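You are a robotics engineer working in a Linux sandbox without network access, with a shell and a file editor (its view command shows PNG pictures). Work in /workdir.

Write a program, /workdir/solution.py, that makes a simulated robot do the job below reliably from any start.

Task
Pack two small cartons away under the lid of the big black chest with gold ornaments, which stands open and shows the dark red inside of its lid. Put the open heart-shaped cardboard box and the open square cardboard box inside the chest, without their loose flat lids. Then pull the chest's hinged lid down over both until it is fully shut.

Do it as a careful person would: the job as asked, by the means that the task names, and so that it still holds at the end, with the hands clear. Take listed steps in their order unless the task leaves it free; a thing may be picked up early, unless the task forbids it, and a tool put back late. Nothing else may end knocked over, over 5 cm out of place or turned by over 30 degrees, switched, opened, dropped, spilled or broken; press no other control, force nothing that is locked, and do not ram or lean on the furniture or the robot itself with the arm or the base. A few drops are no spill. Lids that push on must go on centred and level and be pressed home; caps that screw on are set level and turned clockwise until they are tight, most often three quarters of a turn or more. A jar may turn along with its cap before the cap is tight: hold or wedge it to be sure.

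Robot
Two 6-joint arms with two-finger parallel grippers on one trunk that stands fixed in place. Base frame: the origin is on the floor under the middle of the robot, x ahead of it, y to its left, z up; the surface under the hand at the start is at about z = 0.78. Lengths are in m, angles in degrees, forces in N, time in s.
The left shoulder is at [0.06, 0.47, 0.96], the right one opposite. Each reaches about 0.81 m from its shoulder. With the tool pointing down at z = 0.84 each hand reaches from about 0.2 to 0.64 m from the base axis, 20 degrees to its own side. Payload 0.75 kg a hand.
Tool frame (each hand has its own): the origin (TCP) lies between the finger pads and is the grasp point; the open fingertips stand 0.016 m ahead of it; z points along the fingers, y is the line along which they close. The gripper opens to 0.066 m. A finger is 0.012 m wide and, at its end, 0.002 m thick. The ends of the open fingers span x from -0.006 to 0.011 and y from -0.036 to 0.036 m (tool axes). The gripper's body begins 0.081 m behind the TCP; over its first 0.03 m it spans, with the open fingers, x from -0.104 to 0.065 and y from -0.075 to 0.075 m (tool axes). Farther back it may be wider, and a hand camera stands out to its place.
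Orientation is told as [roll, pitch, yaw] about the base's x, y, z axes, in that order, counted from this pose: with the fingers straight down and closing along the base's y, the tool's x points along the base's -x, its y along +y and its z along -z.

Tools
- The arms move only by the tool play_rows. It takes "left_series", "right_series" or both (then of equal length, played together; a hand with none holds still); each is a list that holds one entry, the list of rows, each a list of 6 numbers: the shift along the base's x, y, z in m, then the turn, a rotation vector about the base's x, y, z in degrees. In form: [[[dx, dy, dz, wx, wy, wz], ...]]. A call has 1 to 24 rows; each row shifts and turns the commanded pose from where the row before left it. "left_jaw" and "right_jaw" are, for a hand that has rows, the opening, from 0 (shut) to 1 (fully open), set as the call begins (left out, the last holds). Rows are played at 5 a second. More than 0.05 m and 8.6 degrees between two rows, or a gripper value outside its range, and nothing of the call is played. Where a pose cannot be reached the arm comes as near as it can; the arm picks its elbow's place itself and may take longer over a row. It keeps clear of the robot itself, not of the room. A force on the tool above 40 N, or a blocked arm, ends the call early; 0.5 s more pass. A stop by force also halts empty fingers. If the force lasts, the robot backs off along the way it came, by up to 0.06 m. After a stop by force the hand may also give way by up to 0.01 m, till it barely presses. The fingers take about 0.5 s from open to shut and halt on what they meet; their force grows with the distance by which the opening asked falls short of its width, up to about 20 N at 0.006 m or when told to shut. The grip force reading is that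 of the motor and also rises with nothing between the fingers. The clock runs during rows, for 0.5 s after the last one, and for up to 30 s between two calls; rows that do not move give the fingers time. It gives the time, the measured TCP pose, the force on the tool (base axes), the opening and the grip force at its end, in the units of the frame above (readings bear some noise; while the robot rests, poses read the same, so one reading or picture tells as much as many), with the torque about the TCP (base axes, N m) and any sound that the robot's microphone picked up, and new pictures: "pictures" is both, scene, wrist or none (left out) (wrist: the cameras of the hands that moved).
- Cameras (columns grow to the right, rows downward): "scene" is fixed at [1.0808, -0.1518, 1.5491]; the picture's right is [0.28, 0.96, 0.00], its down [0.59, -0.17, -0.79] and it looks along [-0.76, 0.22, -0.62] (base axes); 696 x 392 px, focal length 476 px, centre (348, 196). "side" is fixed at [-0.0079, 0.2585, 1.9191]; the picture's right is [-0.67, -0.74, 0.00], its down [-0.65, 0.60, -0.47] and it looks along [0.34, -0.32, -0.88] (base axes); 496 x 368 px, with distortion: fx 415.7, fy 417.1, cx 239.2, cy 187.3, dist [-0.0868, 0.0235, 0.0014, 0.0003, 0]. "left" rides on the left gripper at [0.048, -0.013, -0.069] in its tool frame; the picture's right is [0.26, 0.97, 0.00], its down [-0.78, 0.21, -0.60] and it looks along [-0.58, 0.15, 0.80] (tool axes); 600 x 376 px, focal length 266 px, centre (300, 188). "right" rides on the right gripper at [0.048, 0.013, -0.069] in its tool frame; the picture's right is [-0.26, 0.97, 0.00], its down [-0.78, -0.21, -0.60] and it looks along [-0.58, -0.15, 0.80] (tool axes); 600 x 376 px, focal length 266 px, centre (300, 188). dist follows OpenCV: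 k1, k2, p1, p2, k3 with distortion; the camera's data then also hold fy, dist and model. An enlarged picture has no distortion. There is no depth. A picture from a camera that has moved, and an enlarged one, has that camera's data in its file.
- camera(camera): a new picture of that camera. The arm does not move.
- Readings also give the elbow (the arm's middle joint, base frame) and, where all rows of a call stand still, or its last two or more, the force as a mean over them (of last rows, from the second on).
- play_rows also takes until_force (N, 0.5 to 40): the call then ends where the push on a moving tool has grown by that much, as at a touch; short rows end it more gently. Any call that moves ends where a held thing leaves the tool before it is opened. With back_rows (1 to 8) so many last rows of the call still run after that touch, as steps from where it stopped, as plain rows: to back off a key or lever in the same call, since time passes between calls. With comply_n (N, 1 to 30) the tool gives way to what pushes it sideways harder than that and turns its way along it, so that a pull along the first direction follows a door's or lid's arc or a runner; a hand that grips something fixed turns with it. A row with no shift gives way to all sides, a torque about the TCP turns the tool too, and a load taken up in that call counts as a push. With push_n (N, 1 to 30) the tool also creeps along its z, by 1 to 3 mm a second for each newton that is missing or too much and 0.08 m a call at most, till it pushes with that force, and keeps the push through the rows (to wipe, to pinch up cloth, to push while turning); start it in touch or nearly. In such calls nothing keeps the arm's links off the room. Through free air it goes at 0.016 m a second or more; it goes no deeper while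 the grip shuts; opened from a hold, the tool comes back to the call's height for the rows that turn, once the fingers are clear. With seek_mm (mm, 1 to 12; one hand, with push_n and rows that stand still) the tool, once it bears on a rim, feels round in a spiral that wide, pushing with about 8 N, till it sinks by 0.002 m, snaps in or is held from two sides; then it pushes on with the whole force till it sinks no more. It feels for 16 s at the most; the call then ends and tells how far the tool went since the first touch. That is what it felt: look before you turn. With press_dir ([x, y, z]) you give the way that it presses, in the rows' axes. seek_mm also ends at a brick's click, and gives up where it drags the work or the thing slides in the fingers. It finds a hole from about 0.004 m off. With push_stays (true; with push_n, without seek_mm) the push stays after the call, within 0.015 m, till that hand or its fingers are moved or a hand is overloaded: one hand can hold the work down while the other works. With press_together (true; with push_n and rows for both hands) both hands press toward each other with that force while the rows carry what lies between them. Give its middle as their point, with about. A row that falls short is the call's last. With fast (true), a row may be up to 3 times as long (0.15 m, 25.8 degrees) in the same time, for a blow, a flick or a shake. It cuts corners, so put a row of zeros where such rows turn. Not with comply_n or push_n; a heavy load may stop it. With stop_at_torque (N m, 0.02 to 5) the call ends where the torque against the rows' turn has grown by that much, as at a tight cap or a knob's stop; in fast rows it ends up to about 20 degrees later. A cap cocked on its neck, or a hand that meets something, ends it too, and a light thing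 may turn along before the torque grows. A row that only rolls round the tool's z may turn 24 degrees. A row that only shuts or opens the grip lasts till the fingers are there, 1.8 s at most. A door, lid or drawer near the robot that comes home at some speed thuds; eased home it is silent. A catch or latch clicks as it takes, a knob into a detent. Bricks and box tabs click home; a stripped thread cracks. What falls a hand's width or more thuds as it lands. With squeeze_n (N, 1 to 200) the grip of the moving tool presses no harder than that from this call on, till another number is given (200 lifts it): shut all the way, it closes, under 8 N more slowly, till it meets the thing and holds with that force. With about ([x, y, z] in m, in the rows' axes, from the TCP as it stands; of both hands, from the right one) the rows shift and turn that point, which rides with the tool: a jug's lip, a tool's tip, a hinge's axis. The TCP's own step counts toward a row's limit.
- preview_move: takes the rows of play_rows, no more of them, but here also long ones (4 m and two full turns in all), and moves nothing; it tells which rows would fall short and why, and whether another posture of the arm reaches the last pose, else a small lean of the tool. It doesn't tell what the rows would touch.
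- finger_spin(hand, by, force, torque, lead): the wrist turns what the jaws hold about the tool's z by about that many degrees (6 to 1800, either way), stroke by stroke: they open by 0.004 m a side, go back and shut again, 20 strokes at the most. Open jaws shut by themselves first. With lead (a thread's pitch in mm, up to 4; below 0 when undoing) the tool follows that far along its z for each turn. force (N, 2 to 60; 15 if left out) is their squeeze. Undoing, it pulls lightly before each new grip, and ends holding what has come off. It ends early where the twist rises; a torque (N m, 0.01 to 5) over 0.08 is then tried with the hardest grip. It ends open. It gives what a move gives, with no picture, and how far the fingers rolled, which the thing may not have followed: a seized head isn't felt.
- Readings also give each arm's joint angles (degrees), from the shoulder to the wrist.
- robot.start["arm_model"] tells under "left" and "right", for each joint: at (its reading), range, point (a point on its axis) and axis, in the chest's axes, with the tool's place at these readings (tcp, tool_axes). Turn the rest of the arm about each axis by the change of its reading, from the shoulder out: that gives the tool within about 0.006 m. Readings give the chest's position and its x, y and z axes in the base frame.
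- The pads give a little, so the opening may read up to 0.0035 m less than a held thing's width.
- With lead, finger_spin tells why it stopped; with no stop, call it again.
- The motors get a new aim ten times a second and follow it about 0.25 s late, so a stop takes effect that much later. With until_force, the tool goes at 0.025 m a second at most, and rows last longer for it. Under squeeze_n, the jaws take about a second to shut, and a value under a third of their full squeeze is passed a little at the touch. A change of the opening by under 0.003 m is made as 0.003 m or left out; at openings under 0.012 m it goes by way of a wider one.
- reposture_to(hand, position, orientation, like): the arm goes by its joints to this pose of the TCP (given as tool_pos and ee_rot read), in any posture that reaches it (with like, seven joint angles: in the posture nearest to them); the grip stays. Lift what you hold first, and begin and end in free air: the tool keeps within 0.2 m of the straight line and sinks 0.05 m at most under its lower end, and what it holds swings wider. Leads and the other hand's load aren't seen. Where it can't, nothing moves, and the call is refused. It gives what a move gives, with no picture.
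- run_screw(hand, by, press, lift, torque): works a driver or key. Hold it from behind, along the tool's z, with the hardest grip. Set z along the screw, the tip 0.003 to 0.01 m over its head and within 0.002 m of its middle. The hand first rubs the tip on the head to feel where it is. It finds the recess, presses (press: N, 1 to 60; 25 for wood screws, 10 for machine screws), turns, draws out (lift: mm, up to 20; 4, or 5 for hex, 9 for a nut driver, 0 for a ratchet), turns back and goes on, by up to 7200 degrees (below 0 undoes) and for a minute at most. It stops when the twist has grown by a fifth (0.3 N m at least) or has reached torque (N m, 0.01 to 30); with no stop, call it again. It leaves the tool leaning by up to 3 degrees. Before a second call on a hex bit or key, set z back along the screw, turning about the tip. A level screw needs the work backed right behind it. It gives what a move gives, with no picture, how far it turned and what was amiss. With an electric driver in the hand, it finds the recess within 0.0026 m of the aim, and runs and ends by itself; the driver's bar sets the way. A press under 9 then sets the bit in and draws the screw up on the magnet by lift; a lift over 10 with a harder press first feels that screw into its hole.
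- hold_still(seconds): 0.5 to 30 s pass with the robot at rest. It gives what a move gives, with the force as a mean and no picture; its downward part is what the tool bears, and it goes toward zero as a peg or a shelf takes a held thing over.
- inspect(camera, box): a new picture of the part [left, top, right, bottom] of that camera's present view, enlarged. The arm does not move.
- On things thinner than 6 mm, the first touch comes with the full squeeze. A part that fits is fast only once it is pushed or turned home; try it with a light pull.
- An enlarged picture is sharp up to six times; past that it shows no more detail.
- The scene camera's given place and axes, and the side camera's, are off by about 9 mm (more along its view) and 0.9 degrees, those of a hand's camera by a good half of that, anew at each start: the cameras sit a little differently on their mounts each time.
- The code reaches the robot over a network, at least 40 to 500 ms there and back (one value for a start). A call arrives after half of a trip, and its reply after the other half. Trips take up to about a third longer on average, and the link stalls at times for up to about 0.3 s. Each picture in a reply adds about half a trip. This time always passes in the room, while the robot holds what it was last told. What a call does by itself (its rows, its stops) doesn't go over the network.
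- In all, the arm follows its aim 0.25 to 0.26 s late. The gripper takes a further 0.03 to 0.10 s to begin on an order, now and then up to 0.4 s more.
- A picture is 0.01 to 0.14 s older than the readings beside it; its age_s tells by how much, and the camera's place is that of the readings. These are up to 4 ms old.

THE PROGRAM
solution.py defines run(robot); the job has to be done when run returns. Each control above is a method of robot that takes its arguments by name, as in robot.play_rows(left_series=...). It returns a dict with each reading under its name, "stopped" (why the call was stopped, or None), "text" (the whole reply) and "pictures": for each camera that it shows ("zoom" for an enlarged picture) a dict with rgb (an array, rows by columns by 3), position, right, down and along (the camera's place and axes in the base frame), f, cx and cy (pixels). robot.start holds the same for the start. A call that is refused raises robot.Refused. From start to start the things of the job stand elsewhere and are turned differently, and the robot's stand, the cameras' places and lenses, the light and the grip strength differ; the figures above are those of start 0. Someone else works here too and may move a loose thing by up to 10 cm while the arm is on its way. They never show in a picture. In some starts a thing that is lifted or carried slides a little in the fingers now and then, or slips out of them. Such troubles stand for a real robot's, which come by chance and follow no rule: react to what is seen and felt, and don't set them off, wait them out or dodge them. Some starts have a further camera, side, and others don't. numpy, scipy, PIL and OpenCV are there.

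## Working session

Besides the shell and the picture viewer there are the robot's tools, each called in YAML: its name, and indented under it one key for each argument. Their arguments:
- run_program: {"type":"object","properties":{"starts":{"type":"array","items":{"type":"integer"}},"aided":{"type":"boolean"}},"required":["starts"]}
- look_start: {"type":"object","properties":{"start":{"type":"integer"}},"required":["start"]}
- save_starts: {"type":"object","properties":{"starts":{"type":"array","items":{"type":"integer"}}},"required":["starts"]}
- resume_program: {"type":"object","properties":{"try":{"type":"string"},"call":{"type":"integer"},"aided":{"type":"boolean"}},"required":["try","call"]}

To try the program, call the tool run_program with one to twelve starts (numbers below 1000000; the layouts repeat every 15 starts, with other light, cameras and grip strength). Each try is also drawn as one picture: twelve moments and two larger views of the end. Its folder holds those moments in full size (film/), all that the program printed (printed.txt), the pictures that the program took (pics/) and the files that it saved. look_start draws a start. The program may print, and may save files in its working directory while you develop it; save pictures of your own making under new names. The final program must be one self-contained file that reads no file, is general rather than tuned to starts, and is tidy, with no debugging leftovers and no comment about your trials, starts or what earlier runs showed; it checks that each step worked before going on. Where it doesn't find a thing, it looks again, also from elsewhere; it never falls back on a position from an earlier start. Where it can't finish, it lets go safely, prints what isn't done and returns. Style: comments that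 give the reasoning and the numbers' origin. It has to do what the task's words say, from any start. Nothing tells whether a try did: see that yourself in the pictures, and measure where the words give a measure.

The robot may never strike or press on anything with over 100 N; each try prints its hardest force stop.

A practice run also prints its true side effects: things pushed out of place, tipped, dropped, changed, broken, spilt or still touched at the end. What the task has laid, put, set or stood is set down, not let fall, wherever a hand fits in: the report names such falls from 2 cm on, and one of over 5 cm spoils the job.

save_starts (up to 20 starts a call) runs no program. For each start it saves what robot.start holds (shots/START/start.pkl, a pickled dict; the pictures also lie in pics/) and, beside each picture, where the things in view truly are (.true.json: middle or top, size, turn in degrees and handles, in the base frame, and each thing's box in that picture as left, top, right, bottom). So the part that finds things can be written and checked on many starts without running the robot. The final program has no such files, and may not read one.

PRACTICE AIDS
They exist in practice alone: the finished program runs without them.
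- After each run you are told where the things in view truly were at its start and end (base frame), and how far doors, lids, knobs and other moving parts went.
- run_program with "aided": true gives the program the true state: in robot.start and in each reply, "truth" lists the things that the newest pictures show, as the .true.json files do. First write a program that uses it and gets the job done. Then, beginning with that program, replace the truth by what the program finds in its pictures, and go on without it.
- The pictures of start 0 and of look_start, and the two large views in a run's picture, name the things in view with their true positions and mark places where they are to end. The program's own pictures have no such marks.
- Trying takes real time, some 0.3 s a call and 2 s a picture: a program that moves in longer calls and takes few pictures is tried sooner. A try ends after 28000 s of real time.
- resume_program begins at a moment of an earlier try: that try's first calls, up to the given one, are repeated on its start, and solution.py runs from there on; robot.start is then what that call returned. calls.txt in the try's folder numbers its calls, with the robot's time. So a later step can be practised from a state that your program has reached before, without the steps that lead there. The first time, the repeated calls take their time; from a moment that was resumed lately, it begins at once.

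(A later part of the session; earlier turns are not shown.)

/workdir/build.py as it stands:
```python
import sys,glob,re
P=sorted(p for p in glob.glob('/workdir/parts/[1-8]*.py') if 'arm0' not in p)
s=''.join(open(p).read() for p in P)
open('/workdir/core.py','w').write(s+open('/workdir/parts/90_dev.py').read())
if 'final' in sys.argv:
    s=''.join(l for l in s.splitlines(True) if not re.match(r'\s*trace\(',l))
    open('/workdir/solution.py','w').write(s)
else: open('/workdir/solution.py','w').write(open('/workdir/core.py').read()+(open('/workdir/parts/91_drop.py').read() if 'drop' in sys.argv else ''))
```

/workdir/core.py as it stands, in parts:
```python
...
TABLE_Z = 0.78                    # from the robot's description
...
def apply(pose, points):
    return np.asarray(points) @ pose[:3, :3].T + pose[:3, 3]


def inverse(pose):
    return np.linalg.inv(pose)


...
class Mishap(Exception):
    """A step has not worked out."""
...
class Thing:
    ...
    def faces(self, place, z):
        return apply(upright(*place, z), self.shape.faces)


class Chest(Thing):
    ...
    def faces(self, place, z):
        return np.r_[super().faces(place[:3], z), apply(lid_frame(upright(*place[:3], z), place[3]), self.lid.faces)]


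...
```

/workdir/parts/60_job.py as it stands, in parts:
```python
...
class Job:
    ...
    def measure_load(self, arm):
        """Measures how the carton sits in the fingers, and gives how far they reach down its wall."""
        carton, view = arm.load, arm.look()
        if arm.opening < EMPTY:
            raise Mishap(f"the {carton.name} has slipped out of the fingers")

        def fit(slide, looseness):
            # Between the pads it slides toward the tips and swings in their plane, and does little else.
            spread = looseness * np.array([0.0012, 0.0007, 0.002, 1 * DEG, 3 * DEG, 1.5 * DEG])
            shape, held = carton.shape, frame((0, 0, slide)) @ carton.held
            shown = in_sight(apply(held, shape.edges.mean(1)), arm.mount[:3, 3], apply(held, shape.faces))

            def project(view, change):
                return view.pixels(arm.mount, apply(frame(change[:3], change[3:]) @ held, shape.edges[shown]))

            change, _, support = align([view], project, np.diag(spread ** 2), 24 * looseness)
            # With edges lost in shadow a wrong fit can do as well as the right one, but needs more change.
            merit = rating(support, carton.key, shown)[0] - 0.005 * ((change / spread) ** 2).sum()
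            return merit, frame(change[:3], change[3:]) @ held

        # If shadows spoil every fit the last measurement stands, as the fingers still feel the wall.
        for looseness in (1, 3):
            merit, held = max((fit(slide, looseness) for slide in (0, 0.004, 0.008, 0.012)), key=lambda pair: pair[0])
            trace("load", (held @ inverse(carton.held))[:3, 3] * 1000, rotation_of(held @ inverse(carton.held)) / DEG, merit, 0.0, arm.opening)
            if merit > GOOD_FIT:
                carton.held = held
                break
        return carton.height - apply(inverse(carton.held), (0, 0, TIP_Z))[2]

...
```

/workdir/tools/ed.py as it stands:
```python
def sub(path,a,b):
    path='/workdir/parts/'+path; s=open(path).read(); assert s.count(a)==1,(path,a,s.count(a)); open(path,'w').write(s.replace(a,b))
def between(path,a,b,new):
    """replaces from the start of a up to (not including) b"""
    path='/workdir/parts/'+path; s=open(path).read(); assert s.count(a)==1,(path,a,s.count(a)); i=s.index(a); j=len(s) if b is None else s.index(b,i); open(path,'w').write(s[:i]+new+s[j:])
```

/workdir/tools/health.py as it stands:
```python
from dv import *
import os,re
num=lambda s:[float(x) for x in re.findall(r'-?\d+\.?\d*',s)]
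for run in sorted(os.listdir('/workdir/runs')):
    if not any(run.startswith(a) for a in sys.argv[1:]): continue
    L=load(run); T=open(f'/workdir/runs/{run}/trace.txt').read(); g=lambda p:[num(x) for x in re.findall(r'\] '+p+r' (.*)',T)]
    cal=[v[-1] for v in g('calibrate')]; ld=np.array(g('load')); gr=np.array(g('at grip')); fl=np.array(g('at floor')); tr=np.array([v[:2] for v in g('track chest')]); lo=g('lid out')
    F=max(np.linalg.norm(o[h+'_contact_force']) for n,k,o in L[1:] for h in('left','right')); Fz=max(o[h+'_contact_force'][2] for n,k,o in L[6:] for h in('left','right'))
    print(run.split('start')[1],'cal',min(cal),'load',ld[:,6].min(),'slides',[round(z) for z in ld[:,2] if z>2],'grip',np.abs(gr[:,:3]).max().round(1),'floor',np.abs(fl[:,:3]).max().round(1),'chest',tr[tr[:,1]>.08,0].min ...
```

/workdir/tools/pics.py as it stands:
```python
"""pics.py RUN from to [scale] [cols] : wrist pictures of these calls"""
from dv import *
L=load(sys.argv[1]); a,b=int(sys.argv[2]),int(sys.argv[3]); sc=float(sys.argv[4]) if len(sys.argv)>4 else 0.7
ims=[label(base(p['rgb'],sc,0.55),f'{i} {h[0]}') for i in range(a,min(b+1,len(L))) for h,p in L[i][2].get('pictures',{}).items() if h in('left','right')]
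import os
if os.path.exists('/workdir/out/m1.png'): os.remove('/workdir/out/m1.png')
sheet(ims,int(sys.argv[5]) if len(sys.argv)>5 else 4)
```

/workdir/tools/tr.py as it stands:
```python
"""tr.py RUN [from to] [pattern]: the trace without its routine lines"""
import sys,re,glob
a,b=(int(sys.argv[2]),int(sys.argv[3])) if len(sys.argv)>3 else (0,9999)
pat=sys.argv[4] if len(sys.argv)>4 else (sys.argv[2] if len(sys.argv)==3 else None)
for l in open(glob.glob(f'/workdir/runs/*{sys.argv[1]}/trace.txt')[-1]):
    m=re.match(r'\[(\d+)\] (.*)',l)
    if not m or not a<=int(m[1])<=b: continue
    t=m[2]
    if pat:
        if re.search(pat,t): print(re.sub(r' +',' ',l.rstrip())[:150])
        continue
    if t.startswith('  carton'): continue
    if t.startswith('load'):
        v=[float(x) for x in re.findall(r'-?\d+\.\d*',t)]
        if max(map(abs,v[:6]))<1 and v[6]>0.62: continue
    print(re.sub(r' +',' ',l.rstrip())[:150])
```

run_program:
  starts: [80,81,82,83,84,85,86,87,88,89,90,91]

```text
start 80: the program ran to its end; ended at 266 s after 129 calls; force stops 0; side effects: none; picture: runs/022_start80/film.png
truly, at the start (base frame, m): heart box middle [0.48, 0.283, 0.794], turned 126.0 degrees; black chest top [0.42, 0.1, 0.786], turned -90.0 degrees; square box middle [0.321, -0.155, 0.797], turned 28.0 degrees; black chest lid middle [0.558, 0.1, 0.973], turned to 100.0 degrees (shut 0.0, open 100.0); black chest middle [0.42, 0.1, 0.83], turned -90.0 degrees; blank film middle [0.365, -0.51, 0.78], its own corners [[0.47, -0.362, 0.78], [0.26, -0.362, 0.78], [0.26, -0.658, 0.78], [0.47, -0.659, 0.78]], 100% lying open; power key middle [0.55, -0.532, 0.831], slid to -0.0 (shut 0.0, open 0.002)
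truly, at the end (base frame, m): heart box middle [0.44, 0.153, 0.8], turned -152.0 degrees; square box middle [0.411, 0.066, 0.803], turned -1.0 degrees; black chest lid middle [0.42, 0.1, 0.904], turned to -0.0 degrees (shut 0.0, open 100.0); blank film middle [0.365, -0.51, 0.78], its own corners [[0.47, -0.362, 0.78], [0.26, -0.362, 0.78], [0.26, -0.658, 0.78], [0.47, -0.659, 0.78]], 100% lying open; power key middle [0.55, -0.532, 0.831], slid to -0.0 (shut 0.0, open 0.002); ink pad middle [0.54, 0.425, 0.787], turned -90.0 degrees
truly, parts that move: black chest lid turns from 0 (shut) to 100 (open) degrees: 100 at the start, -0 to 100 on the way, -0 at the end; power key slides from 0 (shut) to 2 (open) mm: -0 at the start, -0 to -0 on the way, -0 at the end; printer tray slides from 0 (shut) to 348 (open) mm: 0 at the start, 0 to 0 on the way, 0 at the end; print key slides from 0 (shut) to 2 (open) mm: -0 at the start, -0 to -0 on the way, -0 at the end; plant spray bottle trigger turns from 0 (shut) to 20 (open) degrees: -0 at the start, -0 to -0 on the way, -0 at the end
Both boxes stand in the chest.
The lid is shut.

start 81: the program ran to its end; ended at 279 s after 136 calls; force stops 0; side effects: none; picture: runs/022_start81/film.png
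truly, at the start (base frame, m): heart box middle [0.379, 0.237, 0.794], turned -95.0 degrees; black chest top [0.42, 0.05, 0.786], turned -90.0 degrees; square box middle [0.414, -0.258, 0.797], turned 142.0 degrees; black chest lid middle [0.558, 0.05, 0.973], turned to 100.0 degrees (shut 0.0, open 100.0); blank film middle [0.365, -0.56, 0.78], its own corners [[0.47, -0.412, 0.78], [0.26, -0.412, 0.78], [0.26, -0.708, 0.78], [0.47, -0.709, 0.78]], 100% lying open; black chest middle [0.42, 0.05, 0.83], turned -90.0 degrees; power key middle [0.55, -0.582, 0.831], slid to -0.0 (shut 0.0, open 0.002)
truly, at the end (base frame, m): heart box middle [0.389, 0.105, 0.8], turned 166.0 degrees; square box middle [0.422, 0.004, 0.803], turned -180.0 degrees; black chest lid middle [0.42, 0.05, 0.904], turned to -0.0 degrees (shut 0.0, open 100.0); blank film middle [0.365, -0.56, 0.78], its own corners [[0.47, -0.412, 0.78], [0.26, -0.412, 0.78], [0.26, -0.708, 0.78], [0.47, -0.709, 0.78]], 100% lying open; power key middle [0.55, -0.582, 0.831], slid to -0.0 (shut 0.0, open 0.002); ink pad middle [0.54, 0.375, 0.787], turned -90.0 degrees; palette middle [0.55, 0.545, 0.786], turned -87.0 degrees
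truly, parts that move: black chest lid turns from 0 (shut) to 100 (open) degrees: 100 at the start, -0 to 100 on the way, -0 at the end; power key slides from 0 (shut) to 2 (open) mm: -0 at the start, -0 to -0 on the way, -0 at the end; printer tray slides from 0 (shut) to 348 (open) mm: 0 at the start, 0 to 0 on the way, 0 at the end; plant spray bottle trigger turns from 0 (shut) to 20 (open) degrees: -0 at the start, -0 to -0 on the way, -0 at the end; print key slides from 0 (shut) to 2 (open) mm: -0 at the start, -0 to -0 on the way, -0 at the end
Both boxes stand in the chest.
The lid is shut.

start 82: the program ran to its end; ended at 270 s after 128 calls; force stops 0; side effects: none; picture: runs/022_start82/film.png
truly, at the start (base frame, m): heart box middle [0.407, 0.304, 0.794], turned 140.0 degrees; black chest top [0.42, 0.0, 0.786], turned -90.0 degrees; square box middle [0.42, -0.281, 0.797], turned 180.0 degrees; black chest lid middle [0.558, 0.0, 0.973], turned to 100.0 degrees (shut 0.0, open 100.0); black chest middle [0.42, 0.0, 0.83], turned -90.0 degrees
truly, at the end (base frame, m): heart box middle [0.445, 0.048, 0.8], turned -151.0 degrees; black chest top [0.42, 0.0, 0.786], turned -90.0 degrees; square box middle [0.448, -0.049, 0.803], turned -180.0 degrees; black chest lid middle [0.42, 0.0, 0.904], turned to -0.0 degrees (shut 0.0, open 100.0); blank film middle [0.365, -0.61, 0.78], its own corners [[0.47, -0.462, 0.78], [0.26, -0.462, 0.78], [0.26, -0.759, 0.78], [0.47, -0.759, 0.78]], 100% lying open; power key middle [0.55, -0.633, 0.831], slid to -0.0 (shut 0.0, open 0.002); palette middle [0.55, 0.495, 0.786], turned -88.0 degrees
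truly, parts that move: black chest lid turns from 0 (shut) to 100 (open) degrees: 100 at the start, -0 to 100 on the way, -0 at the end; power key slides from 0 (shut) to 2 (open) mm: -0 at the start, -0 to -0 on the way, -0 at the end; plant spray bottle trigger turns from 0 (shut) to 20 (open) degrees: -0 at the start, -0 to -0 on the way, -0 at the end; printer tray slides from 0 (shut) to 348 (open) mm: 0 at the start, 0 to 0 on the way, 0 at the end; lamp switch turns from -11 (shut) to 11 (open) degrees: 11 at the start, 11 to 11 on the way, 11 at the end; lamp arm turns from 0 (shut) to 80 (open) degrees: 0 at the start, 0 to 0 on the way, 0 at the end
Both boxes stand in the chest.
The lid is shut.

start 83: the program ran to its end; ended at 282 s after 129 calls; force stops 0; side effects: none; picture: runs/022_start83/film.png
truly, at the start (base frame, m): heart box middle [0.366, 0.23, 0.794], turned -177.0 degrees; black chest top [0.42, 0.0, 0.786], turned -90.0 degrees; square box middle [0.435, -0.188, 0.797], turned -134.0 degrees; black chest lid middle [0.558, 0.0, 0.973], turned to 100.0 degrees (shut 0.0, open 100.0); black chest middle [0.42, 0.0, 0.83], turned -90.0 degrees
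truly, at the end (base frame, m): heart box middle [0.406, 0.048, 0.8], turned -105.0 degrees; black chest top [0.42, 0.0, 0.786], turned -90.0 degrees; square box middle [0.387, -0.036, 0.803], turned -15.0 degrees; black chest lid middle [0.42, 0.0, 0.904], turned to -0.0 degrees (shut 0.0, open 100.0); blank film middle [0.365, -0.61, 0.78], its own corners [[0.47, -0.462, 0.78], [0.26, -0.462, 0.78], [0.26, -0.759, 0.78], [0.47, -0.759, 0.78]], 100% lying open; power key middle [0.55, -0.633, 0.831], slid to -0.0 (shut 0.0, open 0.002); palette middle [0.55, 0.495, 0.786], turned -88.0 degrees; ink pad middle [0.54, 0.325, 0.787], turned -90.0 degrees
truly, parts that move: black chest lid turns from 0 (shut) to 100 (open) degrees: 100 at the start, -0 to 100 on the way, -0 at the end; power key slides from 0 (shut) to 2 (open) mm: -0 at the start, -0 to -0 on the way, -0 at the end; plant spray bottle trigger turns from 0 (shut) to 20 (open) degrees: -0 at the start, -0 to -0 on the way, -0 at the end; printer tray slides from 0 (shut) to 348 (open) mm: 0 at the start, 0 to 0 on the way, 0 at the end; printer lid turns from 0 (shut) to 105 (open) degrees: -0 at the start, -0 to -0 on the way, -0 at the end; lamp arm turns from 0 (shut) to 80 (open) degrees: 0 at the start, 0 to 0 on the way, 0 at the end
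Both boxes stand in the chest.
The lid is shut.

start 84: the program ran to its end; ended at 292 s after 134 calls; force stops 0; side effects: none; picture: runs/022_start84/film.png
truly, at the start (base frame, m): heart box middle [0.435, 0.223, 0.794], turned -28.0 degrees; black chest top [0.42, -0.05, 0.786], turned -90.0 degrees; square box middle [0.311, -0.255, 0.797], turned -82.0 degrees; black chest lid middle [0.558, -0.05, 0.973], turned to 100.0 degrees (shut 0.0, open 100.0); black chest middle [0.42, -0.05, 0.83], turned -90.0 degrees
truly, at the end (base frame, m): heart box middle [0.442, -0.005, 0.8], turned -30.0 degrees; black chest top [0.42, -0.05, 0.786], turned -90.0 degrees; square box middle [0.389, -0.085, 0.803], turned 0.0 degrees; black chest lid middle [0.42, -0.05, 0.904], turned to -0.0 degrees (shut 0.0, open 100.0); blank film middle [0.365, -0.66, 0.78], its own corners [[0.47, -0.512, 0.78], [0.26, -0.512, 0.78], [0.26, -0.808, 0.78], [0.47, -0.809, 0.78]], 100% lying open; palette middle [0.55, 0.445, 0.786], turned -87.0 degrees
truly, parts that move: black chest lid turns from 0 (shut) to 100 (open) degrees: 100 at the start, -0 to 100 on the way, -0 at the end; plant spray bottle trigger turns from 0 (shut) to 20 (open) degrees: -0 at the start, -0 to -0 on the way, -0 at the end; printer tray slides from 0 (shut) to 348 (open) mm: 0 at the start, 0 to 0 on the way, 0 at the end; lamp switch turns from -11 (shut) to 11 (open) degrees: 11 at the start, 11 to 11 on the way, 11 at the end; printer lid turns from 0 (shut) to 105 (open) degrees: -0 at the start, -0 to -0 on the way, -0 at the end; lamp arm turns from 0 (shut) to 80 (open) degrees: 0 at the start, 0 to 0 on the way, 0 at the end
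Both boxes stand in the chest.
The lid is shut.

start 85: the program ran to its end; ended at 317 s after 158 calls; force stops 0; side effects: none; picture: runs/022_start85/film.png
truly, at the start (base frame, m): heart box middle [0.357, 0.172, 0.794], turned -34.0 degrees; black chest top [0.42, 0.0, 0.786], turned -90.0 degrees; square box middle [0.426, -0.227, 0.797], turned 50.0 degrees; black chest lid middle [0.558, 0.0, 0.973], turned to 100.0 degrees (shut 0.0, open 100.0); black chest middle [0.42, 0.0, 0.83], turned -90.0 degrees; blank film middle [0.365, -0.61, 0.78], its own corners [[0.47, -0.462, 0.78], [0.26, -0.462, 0.78], [0.26, -0.758, 0.78], [0.47, -0.759, 0.78]], 100% lying open; power key middle [0.55, -0.632, 0.831], slid to -0.0 (shut 0.0, open 0.002)
truly, at the end (base frame, m): heart box middle [0.404, 0.048, 0.8], turned 89.0 degrees; black chest top [0.421, 0.001, 0.786], turned -90.0 degrees; square box middle [0.447, -0.051, 0.803], turned 0.0 degrees; black chest lid middle [0.42, 0.001, 0.904], turned to -0.0 degrees (shut 0.0, open 100.0); blank film middle [0.365, -0.61, 0.78], its own corners [[0.47, -0.462, 0.78], [0.26, -0.462, 0.78], [0.26, -0.758, 0.78], [0.47, -0.759, 0.78]], 100% lying open; power key middle [0.55, -0.632, 0.831], slid to -0.0 (shut 0.0, open 0.002); palette middle [0.55, 0.495, 0.786], turned -87.0 degrees
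truly, parts that move: black chest lid turns from 0 (shut) to 100 (open) degrees: 100 at the start, -0 to 100 on the way, -0 at the end; power key slides from 0 (shut) to 2 (open) mm: -0 at the start, -0 to -0 on the way, -0 at the end; plant spray bottle trigger turns from 0 (shut) to 20 (open) degrees: -0 at the start, -0 to -0 on the way, -0 at the end; printer tray slides from 0 (shut) to 348 (open) mm: 0 at the start, 0 to 0 on the way, 0 at the end; lamp switch turns from -11 (shut) to 11 (open) degrees: 11 at the start, 11 to 11 on the way, 11 at the end; printer lid turns from 0 (shut) to 105 (open) degrees: -0 at the start, -0 to -0 on the way, -0 at the end; lamp arm turns from 0 (shut) to 80 (open) degrees: 0 at the start, 0 to 0 on the way, 0 at the end
Setback: the heart-shaped box is no longer where it was.
Both boxes stand in the chest.
The lid is shut.

start 86: the program ran to its end; ended at 284 s after 139 calls; force stops 0; side effects: none; picture: runs/022_start86/film.png
truly, at the start (base frame, m): heart box middle [0.437, 0.262, 0.794], turned 76.0 degrees; black chest top [0.42, 0.0, 0.786], turned -90.0 degrees; square box middle [0.346, -0.282, 0.797], turned 33.0 degrees; black chest lid middle [0.558, 0.0, 0.973], turned to 100.0 degrees (shut 0.0, open 100.0); black chest middle [0.42, 0.0, 0.83], turned -90.0 degrees
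truly, at the end (base frame, m): heart box middle [0.444, 0.054, 0.8], turned -151.0 degrees; square box middle [0.447, -0.051, 0.803], turned 89.0 degrees; black chest lid middle [0.42, 0.0, 0.904], turned to -0.0 degrees (shut 0.0, open 100.0); blank film middle [0.365, -0.61, 0.78], its own corners [[0.47, -0.462, 0.78], [0.26, -0.462, 0.78], [0.26, -0.758, 0.78], [0.47, -0.759, 0.78]], 100% lying open; palette middle [0.55, 0.495, 0.786], turned -87.0 degrees; power key middle [0.55, -0.632, 0.831], slid to -0.0 (shut 0.0, open 0.002); ink pad middle [0.54, 0.325, 0.787], turned -90.0 degrees
truly, parts that move: black chest lid turns from 0 (shut) to 100 (open) degrees: 100 at the start, -0 to 100 on the way, -0 at the end; power key slides from 0 (shut) to 2 (open) mm: -0 at the start, -0 to -0 on the way, -0 at the end; plant spray bottle trigger turns from 0 (shut) to 20 (open) degrees: -0 at the start, -0 to -0 on the way, -0 at the end; printer tray slides from 0 (shut) to 348 (open) mm: 0 at the start, 0 to 0 on the way, 0 at the end
Both boxes stand in the chest.
The lid is shut.

start 87: the program ran to its end; ended at 319 s after 142 calls; force stops 0; side effects: none; picture: runs/022_start87/film.png
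truly, at the start (base frame, m): heart box middle [0.415, 0.301, 0.794], turned -149.0 degrees; black chest top [0.47, 0.05, 0.786], turned -90.0 degrees; square box middle [0.521, -0.177, 0.797], turned -54.0 degrees; black chest lid middle [0.608, 0.05, 0.973], turned to 100.0 degrees (shut 0.0, open 100.0); blank film middle [0.415, -0.56, 0.78], its own corners [[0.52, -0.412, 0.78], [0.31, -0.412, 0.78], [0.31, -0.708, 0.78], [0.52, -0.709, 0.78]], 100% lying open; black chest middle [0.47, 0.05, 0.83], turned -90.0 degrees
truly, at the end (base frame, m): heart box middle [0.492, 0.101, 0.8], turned -31.0 degrees; square box middle [0.461, 0.003, 0.803], turned -90.0 degrees; black chest lid middle [0.47, 0.05, 0.904], turned to -0.0 degrees (shut 0.0, open 100.0); blank film middle [0.415, -0.56, 0.78], its own corners [[0.52, -0.412, 0.78], [0.31, -0.412, 0.78], [0.31, -0.708, 0.78], [0.52, -0.709, 0.78]], 100% lying open
truly, parts that move: black chest lid turns from 0 (shut) to 100 (open) degrees: 100 at the start, -0 to 100 on the way, -0 at the end; plant spray bottle trigger turns from 0 (shut) to 20 (open) degrees: -0 at the start, -0 to -0 on the way, -0 at the end; printer tray slides from 0 (shut) to 348 (open) mm: 0 at the start, 0 to 0 on the way, 0 at the end; power key slides from 0 (shut) to 2 (open) mm: -0 at the start, -0 to -0 on the way, -0 at the end; print key slides from 0 (shut) to 2 (open) mm: -0 at the start, -0 to -0 on the way, -0 at the end
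Both boxes stand in the chest.
The lid is shut.

start 88: the program ran to its end; ended at 329 s after 154 calls; force stops 0; side effects: none; picture: runs/022_start88/film.png
truly, at the start (base frame, m): heart box middle [0.418, 0.266, 0.794], turned 128.0 degrees; black chest top [0.42, 0.0, 0.786], turned -90.0 degrees; square box middle [0.406, -0.274, 0.797], turned -168.0 degrees; black chest lid middle [0.558, 0.0, 0.973], turned to 100.0 degrees (shut 0.0, open 100.0); black chest middle [0.42, 0.0, 0.83], turned -90.0 degrees
truly, at the end (base frame, m): heart box middle [0.447, 0.053, 0.8], turned -150.0 degrees; square box middle [0.393, -0.033, 0.803], turned -106.0 degrees; black chest lid middle [0.42, 0.0, 0.904], turned to -0.0 degrees (shut 0.0, open 100.0); blank film middle [0.365, -0.61, 0.78], its own corners [[0.47, -0.462, 0.78], [0.26, -0.462, 0.78], [0.26, -0.759, 0.78], [0.47, -0.759, 0.78]], 100% lying open; power key middle [0.55, -0.633, 0.831], slid to -0.0 (shut 0.0, open 0.002); palette middle [0.55, 0.495, 0.786], turned -88.0 degrees; ink pad middle [0.54, 0.325, 0.787], turned -90.0 degrees
truly, parts that move: black chest lid turns from 0 (shut) to 100 (open) degrees: 100 at the start, -0 to 100 on the way, -0 at the end; power key slides from 0 (shut) to 2 (open) mm: -0 at the start, -0 to -0 on the way, -0 at the end; plant spray bottle trigger turns from 0 (shut) to 20 (open) degrees: -0 at the start, -0 to -0 on the way, -0 at the end; printer tray slides from 0 (shut) to 348 (open) mm: 0 at the start, 0 to 0 on the way, 0 at the end; print key slides from 0 (shut) to 2 (open) mm: -0 at the start, -0 to -0 on the way, -0 at the end; clean key slides from 0 (shut) to 2 (open) mm: -0 at the start, -0 to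 -0 on the way, -0 at the end
Setback: the heart-shaped box is no longer where it was.
Both boxes stand in the chest.
The lid is shut.

start 89: the program ran to its end; ended at 298 s after 151 calls; force stops 0; side effects: none; picture: runs/022_start89/film.png
truly, at the start (base frame, m): heart box middle [0.344, 0.18, 0.794], turned 179.0 degrees; black chest top [0.42, 0.0, 0.786], turned -90.0 degrees; square box middle [0.362, -0.196, 0.797], turned 121.0 degrees; black chest lid middle [0.558, 0.0, 0.973], turned to 100.0 degrees (shut 0.0, open 100.0); blank film middle [0.365, -0.61, 0.78], its own corners [[0.47, -0.462, 0.78], [0.26, -0.462, 0.78], [0.26, -0.758, 0.78], [0.47, -0.759, 0.78]], 100% lying open; black chest middle [0.42, 0.0, 0.83], turned -90.0 degrees; power key middle [0.55, -0.632, 0.831], slid to -0.0 (shut 0.0, open 0.002)
truly, at the end (base frame, m): heart box middle [0.443, 0.044, 0.8], turned -31.0 degrees; black chest top [0.42, 0.002, 0.786], turned -90.0 degrees; square box middle [0.39, -0.033, 0.803], turned 164.0 degrees; black chest lid middle [0.42, 0.002, 0.904], turned to -0.0 degrees (shut 0.0, open 100.0); blank film middle [0.365, -0.61, 0.78], its own corners [[0.47, -0.462, 0.78], [0.26, -0.462, 0.78], [0.26, -0.758, 0.78], [0.47, -0.759, 0.78]], 100% lying open; power key middle [0.55, -0.632, 0.831], slid to -0.0 (shut 0.0, open 0.002); palette middle [0.55, 0.495, 0.786], turned -87.0 degrees; ink pad middle [0.54, 0.325, 0.787], turned -90.0 degrees
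truly, parts that move: black chest lid turns from 0 (shut) to 100 (open) degrees: 100 at the start, -0 to 100 on the way, -0 at the end; power key slides from 0 (shut) to 2 (open) mm: -0 at the start, -0 to -0 on the way, -0 at the end; printer tray slides from 0 (shut) to 348 (open) mm: 0 at the start, 0 to 0 on the way, 0 at the end; printer lid turns from 0 (shut) to 105 (open) degrees: -0 at the start, -0 to -0 on the way, -0 at the end; lamp arm turns from 0 (shut) to 80 (open) degrees: 0 at the start, 0 to 0 on the way, 0 at the end
Setback: the square box is no longer where it was.
Both boxes stand in the chest.
The lid is shut.

start 90: the program ran to its end; ended at 270 s after 135 calls; force stops 0; side effects: none; picture: runs/022_start90/film.png
truly, at the start (base frame, m): heart box middle [0.373, 0.154, 0.794], turned 75.0 degrees; black chest top [0.42, -0.05, 0.786], turned -90.0 degrees; square box middle [0.482, -0.262, 0.797], turned 107.0 degrees; black chest lid middle [0.558, -0.05, 0.973], turned to 100.0 degrees (shut 0.0, open 100.0); black chest middle [0.42, -0.05, 0.83], turned -90.0 degrees
truly, at the end (base frame, m): heart box middle [0.448, -0.001, 0.8], turned -150.0 degrees; black chest top [0.42, -0.05, 0.786], turned -90.0 degrees; square box middle [0.389, -0.085, 0.803], turned 165.0 degrees; black chest lid middle [0.42, -0.05, 0.904], turned to -0.0 degrees (shut 0.0, open 100.0); blank film middle [0.365, -0.66, 0.78], its own corners [[0.47, -0.512, 0.78], [0.26, -0.512, 0.78], [0.26, -0.809, 0.78], [0.47, -0.809, 0.78]], 100% lying open; palette middle [0.55, 0.445, 0.786], turned -88.0 degrees
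truly, parts that move: black chest lid turns from 0 (shut) to 100 (open) degrees: 100 at the start, -0 to 100 on the way, -0 at the end; plant spray bottle trigger turns from 0 (shut) to 20 (open) degrees: -0 at the start, -0 to -0 on the way, -0 at the end; printer tray slides from 0 (shut) to 348 (open) mm: 0 at the start, 0 to 0 on the way, 0 at the end; lamp switch turns from -11 (shut) to 11 (open) degrees: 11 at the start, 11 to 11 on the way, 11 at the end; print head slides from 0 (shut) to 210 (open) mm: 0 at the start, 0 to 0 on the way, 0 at the end; printer lid turns from 0 (shut) to 105 (open) degrees: -0 at the start, -0 to -0 on the way, -0 at the end; lamp arm turns from 0 (shut) to 80 (open) degrees: 0 at the start, 0 to 0 on the way, 0 at the end
Both boxes stand in the chest.
The lid is shut.

start 91: the program ran to its end; ended at 273 s after 131 calls; force stops 0; side effects: none; picture: runs/022_start91/film.png
truly, at the start (base frame, m): heart box middle [0.351, 0.254, 0.794], turned -45.0 degrees; black chest top [0.42, 0.0, 0.786], turned -90.0 degrees; square box middle [0.465, -0.21, 0.797], turned 38.0 degrees; black chest lid middle [0.558, 0.0, 0.973], turned to 100.0 degrees (shut 0.0, open 100.0); black chest middle [0.42, 0.0, 0.83], turned -90.0 degrees
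truly, at the end (base frame, m): heart box middle [0.443, 0.046, 0.8], turned -31.0 degrees; square box middle [0.424, -0.036, 0.803], turned -30.0 degrees; black chest lid middle [0.42, 0.0, 0.904], turned to -0.0 degrees (shut 0.0, open 100.0); blank film middle [0.365, -0.61, 0.78], its own corners [[0.47, -0.462, 0.78], [0.26, -0.462, 0.78], [0.26, -0.759, 0.78], [0.47, -0.759, 0.78]], 100% lying open; palette middle [0.55, 0.495, 0.786], turned -88.0 degrees; power key middle [0.55, -0.633, 0.831], slid to -0.0 (shut 0.0, open 0.002); ink pad middle [0.54, 0.325, 0.787], turned -90.0 degrees
truly, parts that move: black chest lid turns from 0 (shut) to 100 (open) degrees: 100 at the start, -0 to 100 on the way, -0 at the end; power key slides from 0 (shut) to 2 (open) mm: -0 at the start, -0 to -0 on the way, -0 at the end; plant spray bottle trigger turns from 0 (shut) to 20 (open) degrees: -0 at the start, -0 to -0 on the way, -0 at the end; printer tray slides from 0 (shut) to 348 (open) mm: 0 at the start, 0 to 0 on the way, 0 at the end
Both boxes stand in the chest.
The lid is shut.
```

```bash
cd /workdir && python tools/health.py 022; grep -h "lid out" runs/022*/trace.txt; for s in 80 85 89; do python tools/tr.py 022_start$s "^lid|HEARD" | tail -6; done
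```

```text
80 cal 0.911 load 0.71 slides [] grip 0.8 floor 0.6 chest 0.623 0.784 F 37 8.2 plan [7, 0] room 0.034 out -2 thud 1
81 cal 0.913 load 0.245 slides [] grip 1.7 floor 1.2 chest 0.618 0.794 F 32 8.1 plan [8, 8] room 0.033 out 0 thud 1
82 cal 0.913 load 0.673 slides [7] grip 0.8 floor 0.8 chest 0.66 0.666 F 29 7.4 plan [6, 9] room 0.036 out -6 thud 1
83 cal 0.928 load 0.663 slides [] grip 1.0 floor 0.8 chest 0.669 0.687 F 36 7.6 plan [8, 10] room 0.035 out -2 thud 1
84 cal 0.911 load 0.603 slides [3] grip 1.2 floor 1.3 chest 0.66 0.687 F 36 11.7 plan [2, 10] room 0.033 out -5 thud 1
85 cal 0.935 load 0.601 slides [5] grip 2.0 floor 1.7 chest 0.647 0.657 F 37 10.1 plan [6, 9] room 0.035 out -3 thud 1
86 cal 0.917 load 0.632 slides [] grip 1.1 floor 3.1 chest 0.606 0.709 F 34 11.0 plan [6, 8] room 0.036 out -6 thud 1
87 cal 0.939 load 0.651 slides [5] grip 1.6 floor 1.2 chest 0.659 0.809 F 34 7.8 plan [6, 0] room 0.032 out -4 thud 1
88 cal 0.869 load 0.675 slides [] grip 0.5 floor 2.8 chest 0.601 0.752 F 31 12.5 plan [6, 10] room 0.034 out -4 thud 1
89 cal 0.916 load 0.63 slides [] grip 1.2 floor 2.4 chest 0.634 0.64 F 29 10.7 plan [6, 8] room 0.034 out -4 thud 1
90 cal 0.905 load 0.67 slides [4] grip 0.7 floor 1.6 chest 0.648 0.703 F 36 9.2 plan [2, 10] room 0.033 out -5 thud 1
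91 cal 0.921 load 0.642 slides [] grip 1.5 floor 0.9 chest 0.654 0.735 F 30 9.5 plan [6, 9] room 0.036 out -4 thud 1
[122] lid out [ 1.81  3.27 -2.03] 0.066
[129] lid out [2.43 3.52 0.17] 0.066
[121] lid out [-0.52 -0.38 -6.22] 0.066
[122] lid out [ 2.79 -3.31 -1.55] 0.066
[127] lid out [ 0.71 -2.02 -4.98] 0.066
[151] lid out [ 0.02 -2.62 -3.  ] 0.066
[132] lid out [ 0.3   1.59 -5.52] 0.066
[135] lid out [ 0.91  1.64 -3.78] 0.066
[147] lid out [ 2.14  2.   -4.08] 0.066
[144] lid out [ 0.28 -4.1  -4.07] 0.066
[128] lid out [ 0.5  -1.23 -5.1 ] 0.066
[124] lid out [-0.2   0.58 -3.53] 0.066
[114] lid 40 [ 1.45 -0.38 -2.23] [ 0.175 -0.65 0.801]
[115] lid 30 [ 1.81 -0.75 -0.91] [-0.409 0.223 0.356]
[117] lid 20 [-0.498 -0.306 -0.684] [ 0.038 -0.329 0.245]
[118] lid 12 [ 0.002 -0.337 -0.213] [-0.13 0.153 0.791]
[122] lid out [ 1.81 3.27 -2.03] 0.066
[123] HEARD heard: thud
[143] lid 40 [ 1.21 -0.41 -1.44] [-0.37 -0.44 -1.18]
[144] lid 30 [ 1.79 0.23 -0.41] [ 0.43 0.1 -1.02]
[146] lid 20 [ 0.89 1.85 -0.18] [ 0.08 -0.424 -0.688]
[147] lid 12 [-0.02 1.39 -0.51] [ 0.3 0.189 -0.424]
[150] HEARD heard: thud
[151] lid out [ 0.02 -2.62 -3. ] 0.066
[136] lid 40 [ 1.11 -0.19 -1.02] [-0.18 -0.41 -1.2 ]
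[137] lid 30 [ 0.689 0.285 -0.992] [-0.308 -0.202 -0.35 ]
[139] lid 20 [ 0.58 1.37 -0.71] [-0.019 -0.173 -0.969]
[140] lid 12 [0.37 1.99 0.56] [ 0.485 0.031 -0.214]
[144] HEARD heard: thud
[144] lid out [ 0.28 -4.1 -4.07] 0.066
```

```bash
cd /workdir && python tools/tr.py 022_start81 "load|at grip|at floor|plan|placing" | cut -c1-140; python tools/pics.py 022_start81 20 42 0.6 4
```

```text
[4] plan left 0.007 [-0.022 -0.013 0.026] 6.000
[6] plan left 0.006 [-0.025 -0.009 0.02 ] 12.000
[18] at grip [ 1.7 -0.4 0.91] [-0.566 -0.224 -0.069]
[22] load [-0.24 0.435 -0.929] [ 0.35 0.28 -1.72] 0.810 0.000 0.001
[26] load [-0.073 0.013 0.19 ] [ 0.23 -0.452 0.053] 0.770 0.000 0.001
[26] placing 0.008 [-0.033 0.048 0.006] 165.000
[28] load [ 0.101 0.063 -0.104] [-0.125 -0.129 -0.086] 0.799 0.000 0.001
[31] load [ 0.032 -0.05 -0.184] [-0.201 0.089 -0.02 ] 0.799 0.000 0.001
[36] load [-0.018 0.107 -0.05 ] [ 0.153 -0.01 0.204] 0.825 0.000 0.001
[39] load [-0.068 -0.018 0.032] [-0.036 0.247 0.059] 0.745 0.000 0.001
[42] at floor [-0.163 -0.83 -0.254] [-0.387 0.004 -0.107]
[53] plan right 0.006 [0. 0.035 0.033] 0.000
[55] plan right 0.006 [0. 0.035 0.033] 0.000
[67] at grip [ 0.1 -0.98 -1.32] [ 0.043 0.011 -0.073]
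[71] load [ 1.24 -0.19 0.58] [-0.082 -0.023 0.359] 0.894 0.000 0.001
[75] load [-0.064 -0.083 0.16 ] [0.074 0.038 0.085] 0.873 0.000 0.001
[75] placing 0.008 [ 0.003 -0.048 0.006] 90.000
[76] load [ 0.145 0.133 -0.357] [-0.21 0.185 -0.007] 0.845 0.000 0.001
[79] load [ 0.022 0.01 -0.082] [-0.035 -0.014 -0.007] 0.836 0.000 0.001
[84] load [ 0.102 -0.018 0.123] [ 0.028 0.317 -0.023] 0.882 0.000 0.001
[90] load [ 0.363 -0.017 -0.124] [-0.028 -0.189 0.145] 0.245 0.000 0.001
[90] load [ 5.22 -1.19 1.05] [0.05 3.97 4.47] 0.257 0.000 0.001
[93] at floor [ 0.32 -1.17 -0.91] [ 0.011 -0.112 -0.021]
```

View /workdir/out/m1.png

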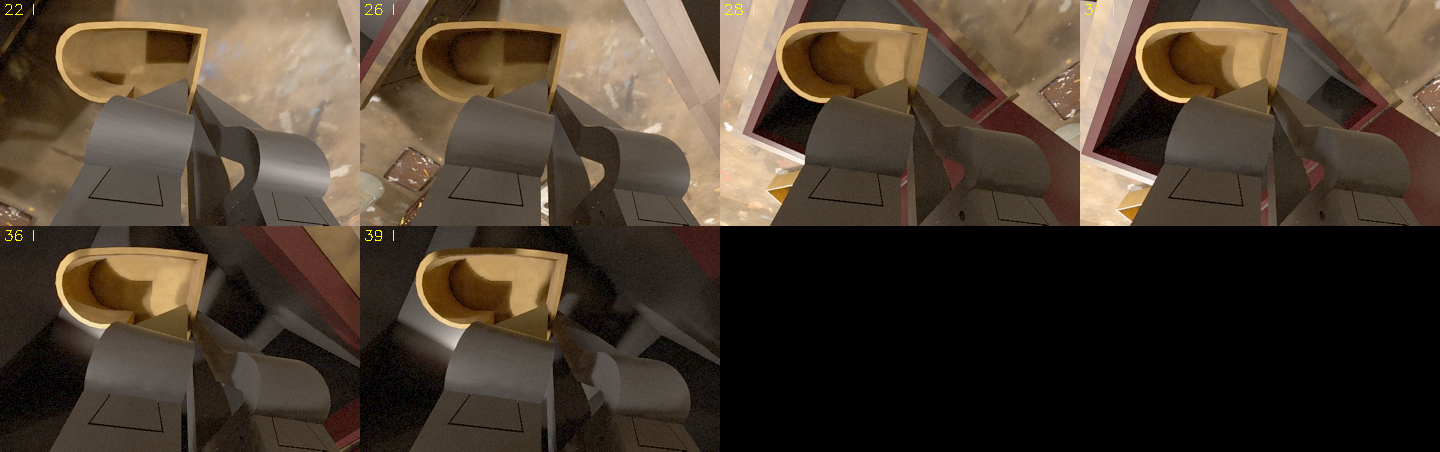

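```bash
cd /workdir && python tools/pics.py 022_start81 84 102 0.8 3; python tools/tr.py 022_start81 88 104 . | cut -c1-140
```

```text
[90] load [ 0.363 -0.017 -0.124] [-0.028 -0.189 0.145] 0.245 0.000 0.001
[90] load [ 5.22 -1.19 1.05] [0.05 3.97 4.47] 0.257 0.000 0.001
[93] at floor [ 0.32 -1.17 -0.91] [ 0.011 -0.112 -0.021]
[100] track chest 0.836 0.329 [-0.52 -3.73 -0.33 -0.29 -2.23 1.58] [0.422 0.044] [ -0.49 101.03]
[100] carton [ 0.423 -0.003 -0.002] 0.786 0.767 0.979 1.308
[100] carton [0.42 0.02 1.57] 0.786 0.446 1.000 0.117
[100] carton [ 0.441 -0.003 -0.005] 0.786 0.361 1.000 0.020
[100] carton [ 0.42 -0. 1.57] 0.786 0.768 0.979 1.308
[100] travel right [ 0.3 -0.07 1.09] 10 0.061 0.030
[101] track chest 0.689 0.810 [-0.58 -3.24 1.83 -0.13 -2. 1.54] [0.422 0.044] [ -0.37 100.56]
[101] carton [0.39 0.1 2.86] 0.786 0.686 0.808 0.889
[101] carton [0.36 0.09 3.43] 0.786 0.321 0.692 0.033
[101] carton [0.42 0.09 1.12] 0.786 0.327 1.000 0.010
[101] carton [0.39 0.09 2.89] 0.786 0.725 0.827 0.956
[101] carton [ 0.416 -0.002 -0.003] 0.786 0.631 0.750 0.243
[101] carton [ 0.42 -0.01 1.58] 0.786 0.605 1.000 0.431
[101] carton [ 0.419 -0.004 0.019] 0.786 0.646 0.875 0.715
[101] carton [ 0.42 -0.01 1.58] 0.786 0.633 1.000 0.496
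[101] PRINT Both boxes stand in the chest.
[101] travel right [ 0.28 -0.45 1.12] 14 0.184 0.030
[102] travel left [0.32 0.13 1.11] 11 0.187 0.030
[103] track chest 0.806 0.734 [-1.89 1.7 0.57 -1.01 2.93 -1.36] [0.423 0.044] [ -0.21 100.49]
[103] travel left [0.5 0.25 1.03] 34 0.084 0.030
```

View /workdir/out/m1.png

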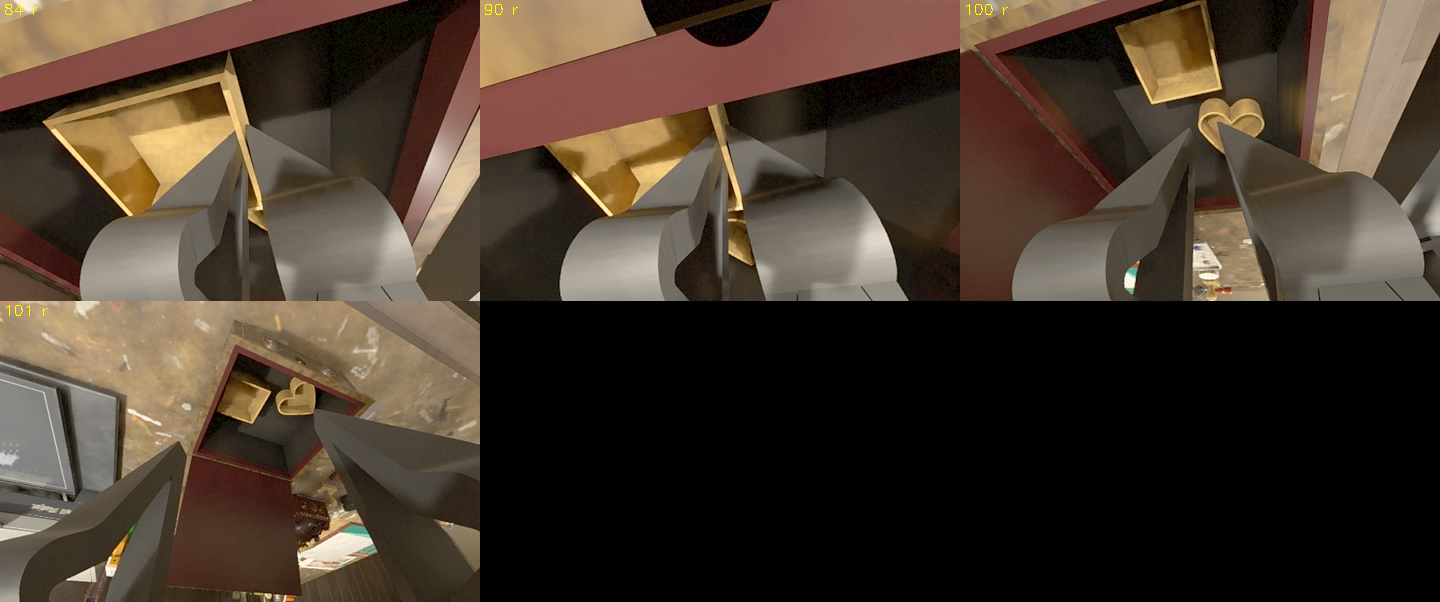

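```bash
cd /workdir && cat tools/replay.py && python - <<'E'
import sys; sys.path.insert(0,'tools')
from ed import *
sub('60_job.py','''            raise Mishap(f"the {carton.name} has slipped out of the fingers")

''','''            raise Mishap(f"the {carton.name} has slipped out of the fingers")
        chest = apply(inverse(arm.pose), self.chest.faces(self.chest.place, TABLE_Z))

''')
sub('60_job.py','''apply(held, shape.faces))

            def project''','''np.r_[apply(held, shape.faces), chest])

            def project''')
E
python build.py; awk 'length>120{print FNR": "$0}' parts/60_job.py | grep -v trace
```

```text
"""replay.py RUN [calls to draw...] : replays a logged run offline with the present core and draws the fits made at these calls"""
from dv import *
import core
class Done(Exception): pass
class Replay:
    Refused=RuntimeError
    def __init__(s,L): s.L=L; s.i=0; s.start=L[0][2]
    def __getattr__(s,n):
        def g(**k):
            s.i+=1
            if s.i>=len(s.L) or s.i>s.last: raise Done
            return s.L[s.i][2]
        return g
def replay(run,want=(),last=999,scale=1.0,every=False):
    L=load(run); r=Replay(L); r.last=last; ims={}; al=core.align; vi=core.View.__init__
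    def init(s,p,*a): vi(s,p,*a); s.rgb=p['rgb']; s.call=r.i
    def spy(views,project,cov,span):
        x,c,sup=al(views,project,cov,span); v=views[-1]
        if v.call in want:
            key=(v.call,id(v))
            if key not in ims: ims[key]=label(outline(base(v.rgb,scale),v.free),v.call)
            if every or np.nanmean(sup)>0.4: lines(ims[key],project(v,x),sup[-len(project(v,x)):],scale)
        return x,c,sup
    core.align=spy; core.View.__init__=init; core.TRACE.clear(); pr=core._print; core._print=lambda *a:None
    try: core.run(r)
    except Done: pass
    finally: core.align=al; core.View.__init__=vi; core._print=pr
    for c in want:
        if not any(k[0]==c for k in ims):
            for h,p in L[c][2].get('pictures',{}).items(): ims[c,h]=label(base(p['rgb'],scale),c)
    return [ims[k] for k in sorted(ims,key=lambda k:k[0])]
if __name__=='__main__':
    want=[int(a) for a in sys.argv[2:] if a.isdigit()]; sc=[float(a) for a in sys.argv[2:] if '.' in a]
    ims=replay(sys.argv[1],want,max(want) if want else 999,sc[0] if sc else 1.0,'all' in sys.argv)
    if want: sheet(ims,2 if (sc and sc[0]>1) or len(ims)==4 else 3)
    if 'trace' in sys.argv or not want: print('\n'.join(core.TRACE))
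```

```bash
cd /workdir && sed -i 's/def spy(views,project,cov,span):/def spy(views,project,cov,span,*a):/; s/al(views,project,cov,span);/al(views,project,cov,span,*a);/' tools/replay.py && for s in 81 86 88; do python tools/replay.py 022_start$s 2>&1 | grep -E "load|Error|PRINT" | sed 's/  */ /g' | cut -c1-90 > out/new_$s.txt; grep -E "load|PRINT" runs/022_start$s/trace.txt | sed 's/  */ /g' | cut -c1-90 | diff - out/new_$s.txt; echo ---; done
```

```text
11,13c11,12
< [84] load [ 0.102 -0.018 0.123] [ 0.028 0.317 -0.023] 0.882 0.000 0.001
< [90] load [ 0.363 -0.017 -0.124] [-0.028 -0.189 0.145] 0.245 0.000 0.001
< [90] load [ 5.22 -1.19 1.05] [0.05 3.97 4.47] 0.257 0.000 0.001
---
> [84] load [0.091 0.011 0.012] [ 0.048 -0.264 -0.18 ] 0.886 0.000 0.001
> [90] load [ 0.014 -0.029 0.3 ] [ 0.194 0.314 -0.123] 0.740 0.000 0.001
---
---
---
```

```bash
cd /workdir && python - <<'E'
import sys; sys.path.insert(0,'tools')
from ed import *
sub('60_job.py','''np.r_[apply(held, shape.faces), chest])

''','''np.r_[apply(held, shape.faces), chest])
            if not (shown & carton.key).any():
                return 0.0, held

''')
E
python build.py && sed -n '/def measure_load/,/return carton.height/p' parts/60_job.py | grep -v trace
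```

```text
    def measure_load(self, arm):
        """Measures how the carton sits in the fingers, and gives how far they reach down its wall."""
        carton, view = arm.load, arm.look()
        if arm.opening < EMPTY:
            raise Mishap(f"the {carton.name} has slipped out of the fingers")
        chest = apply(inverse(arm.pose), self.chest.faces(self.chest.place, TABLE_Z))

        def fit(slide, looseness):
            # Between the pads it slides toward the tips and swings in their plane, and does little else.
            spread = looseness * np.array([0.0012, 0.0007, 0.002, 1 * DEG, 3 * DEG, 1.5 * DEG])
            shape, held = carton.shape, frame((0, 0, slide)) @ carton.held
            shown = in_sight(apply(held, shape.edges.mean(1)), arm.mount[:3, 3], np.r_[apply(held, shape.faces), chest])
            if not (shown & carton.key).any():
                return 0.0, held

            def project(view, change):
                return view.pixels(arm.mount, apply(frame(change[:3], change[3:]) @ held, shape.edges[shown]))

            change, _, support = align([view], project, np.diag(spread ** 2), 24 * looseness)
            # With edges lost in shadow a wrong fit can do as well as the right one, but needs more change.
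            merit = rating(support, carton.key, shown)[0] - 0.005 * ((change / spread) ** 2).sum()
            return merit, frame(change[:3], change[3:]) @ held

        # If shadows spoil every fit the last measurement stands, as the fingers still feel the wall.
        for looseness in (1, 3):
            merit, held = max((fit(slide, looseness) for slide in (0, 0.004, 0.008, 0.012)), key=lambda pair: pair[0])
            if merit > GOOD_FIT:
                carton.held = held
                break
        return carton.height - apply(inverse(carton.held), (0, 0, TIP_Z))[2]
```

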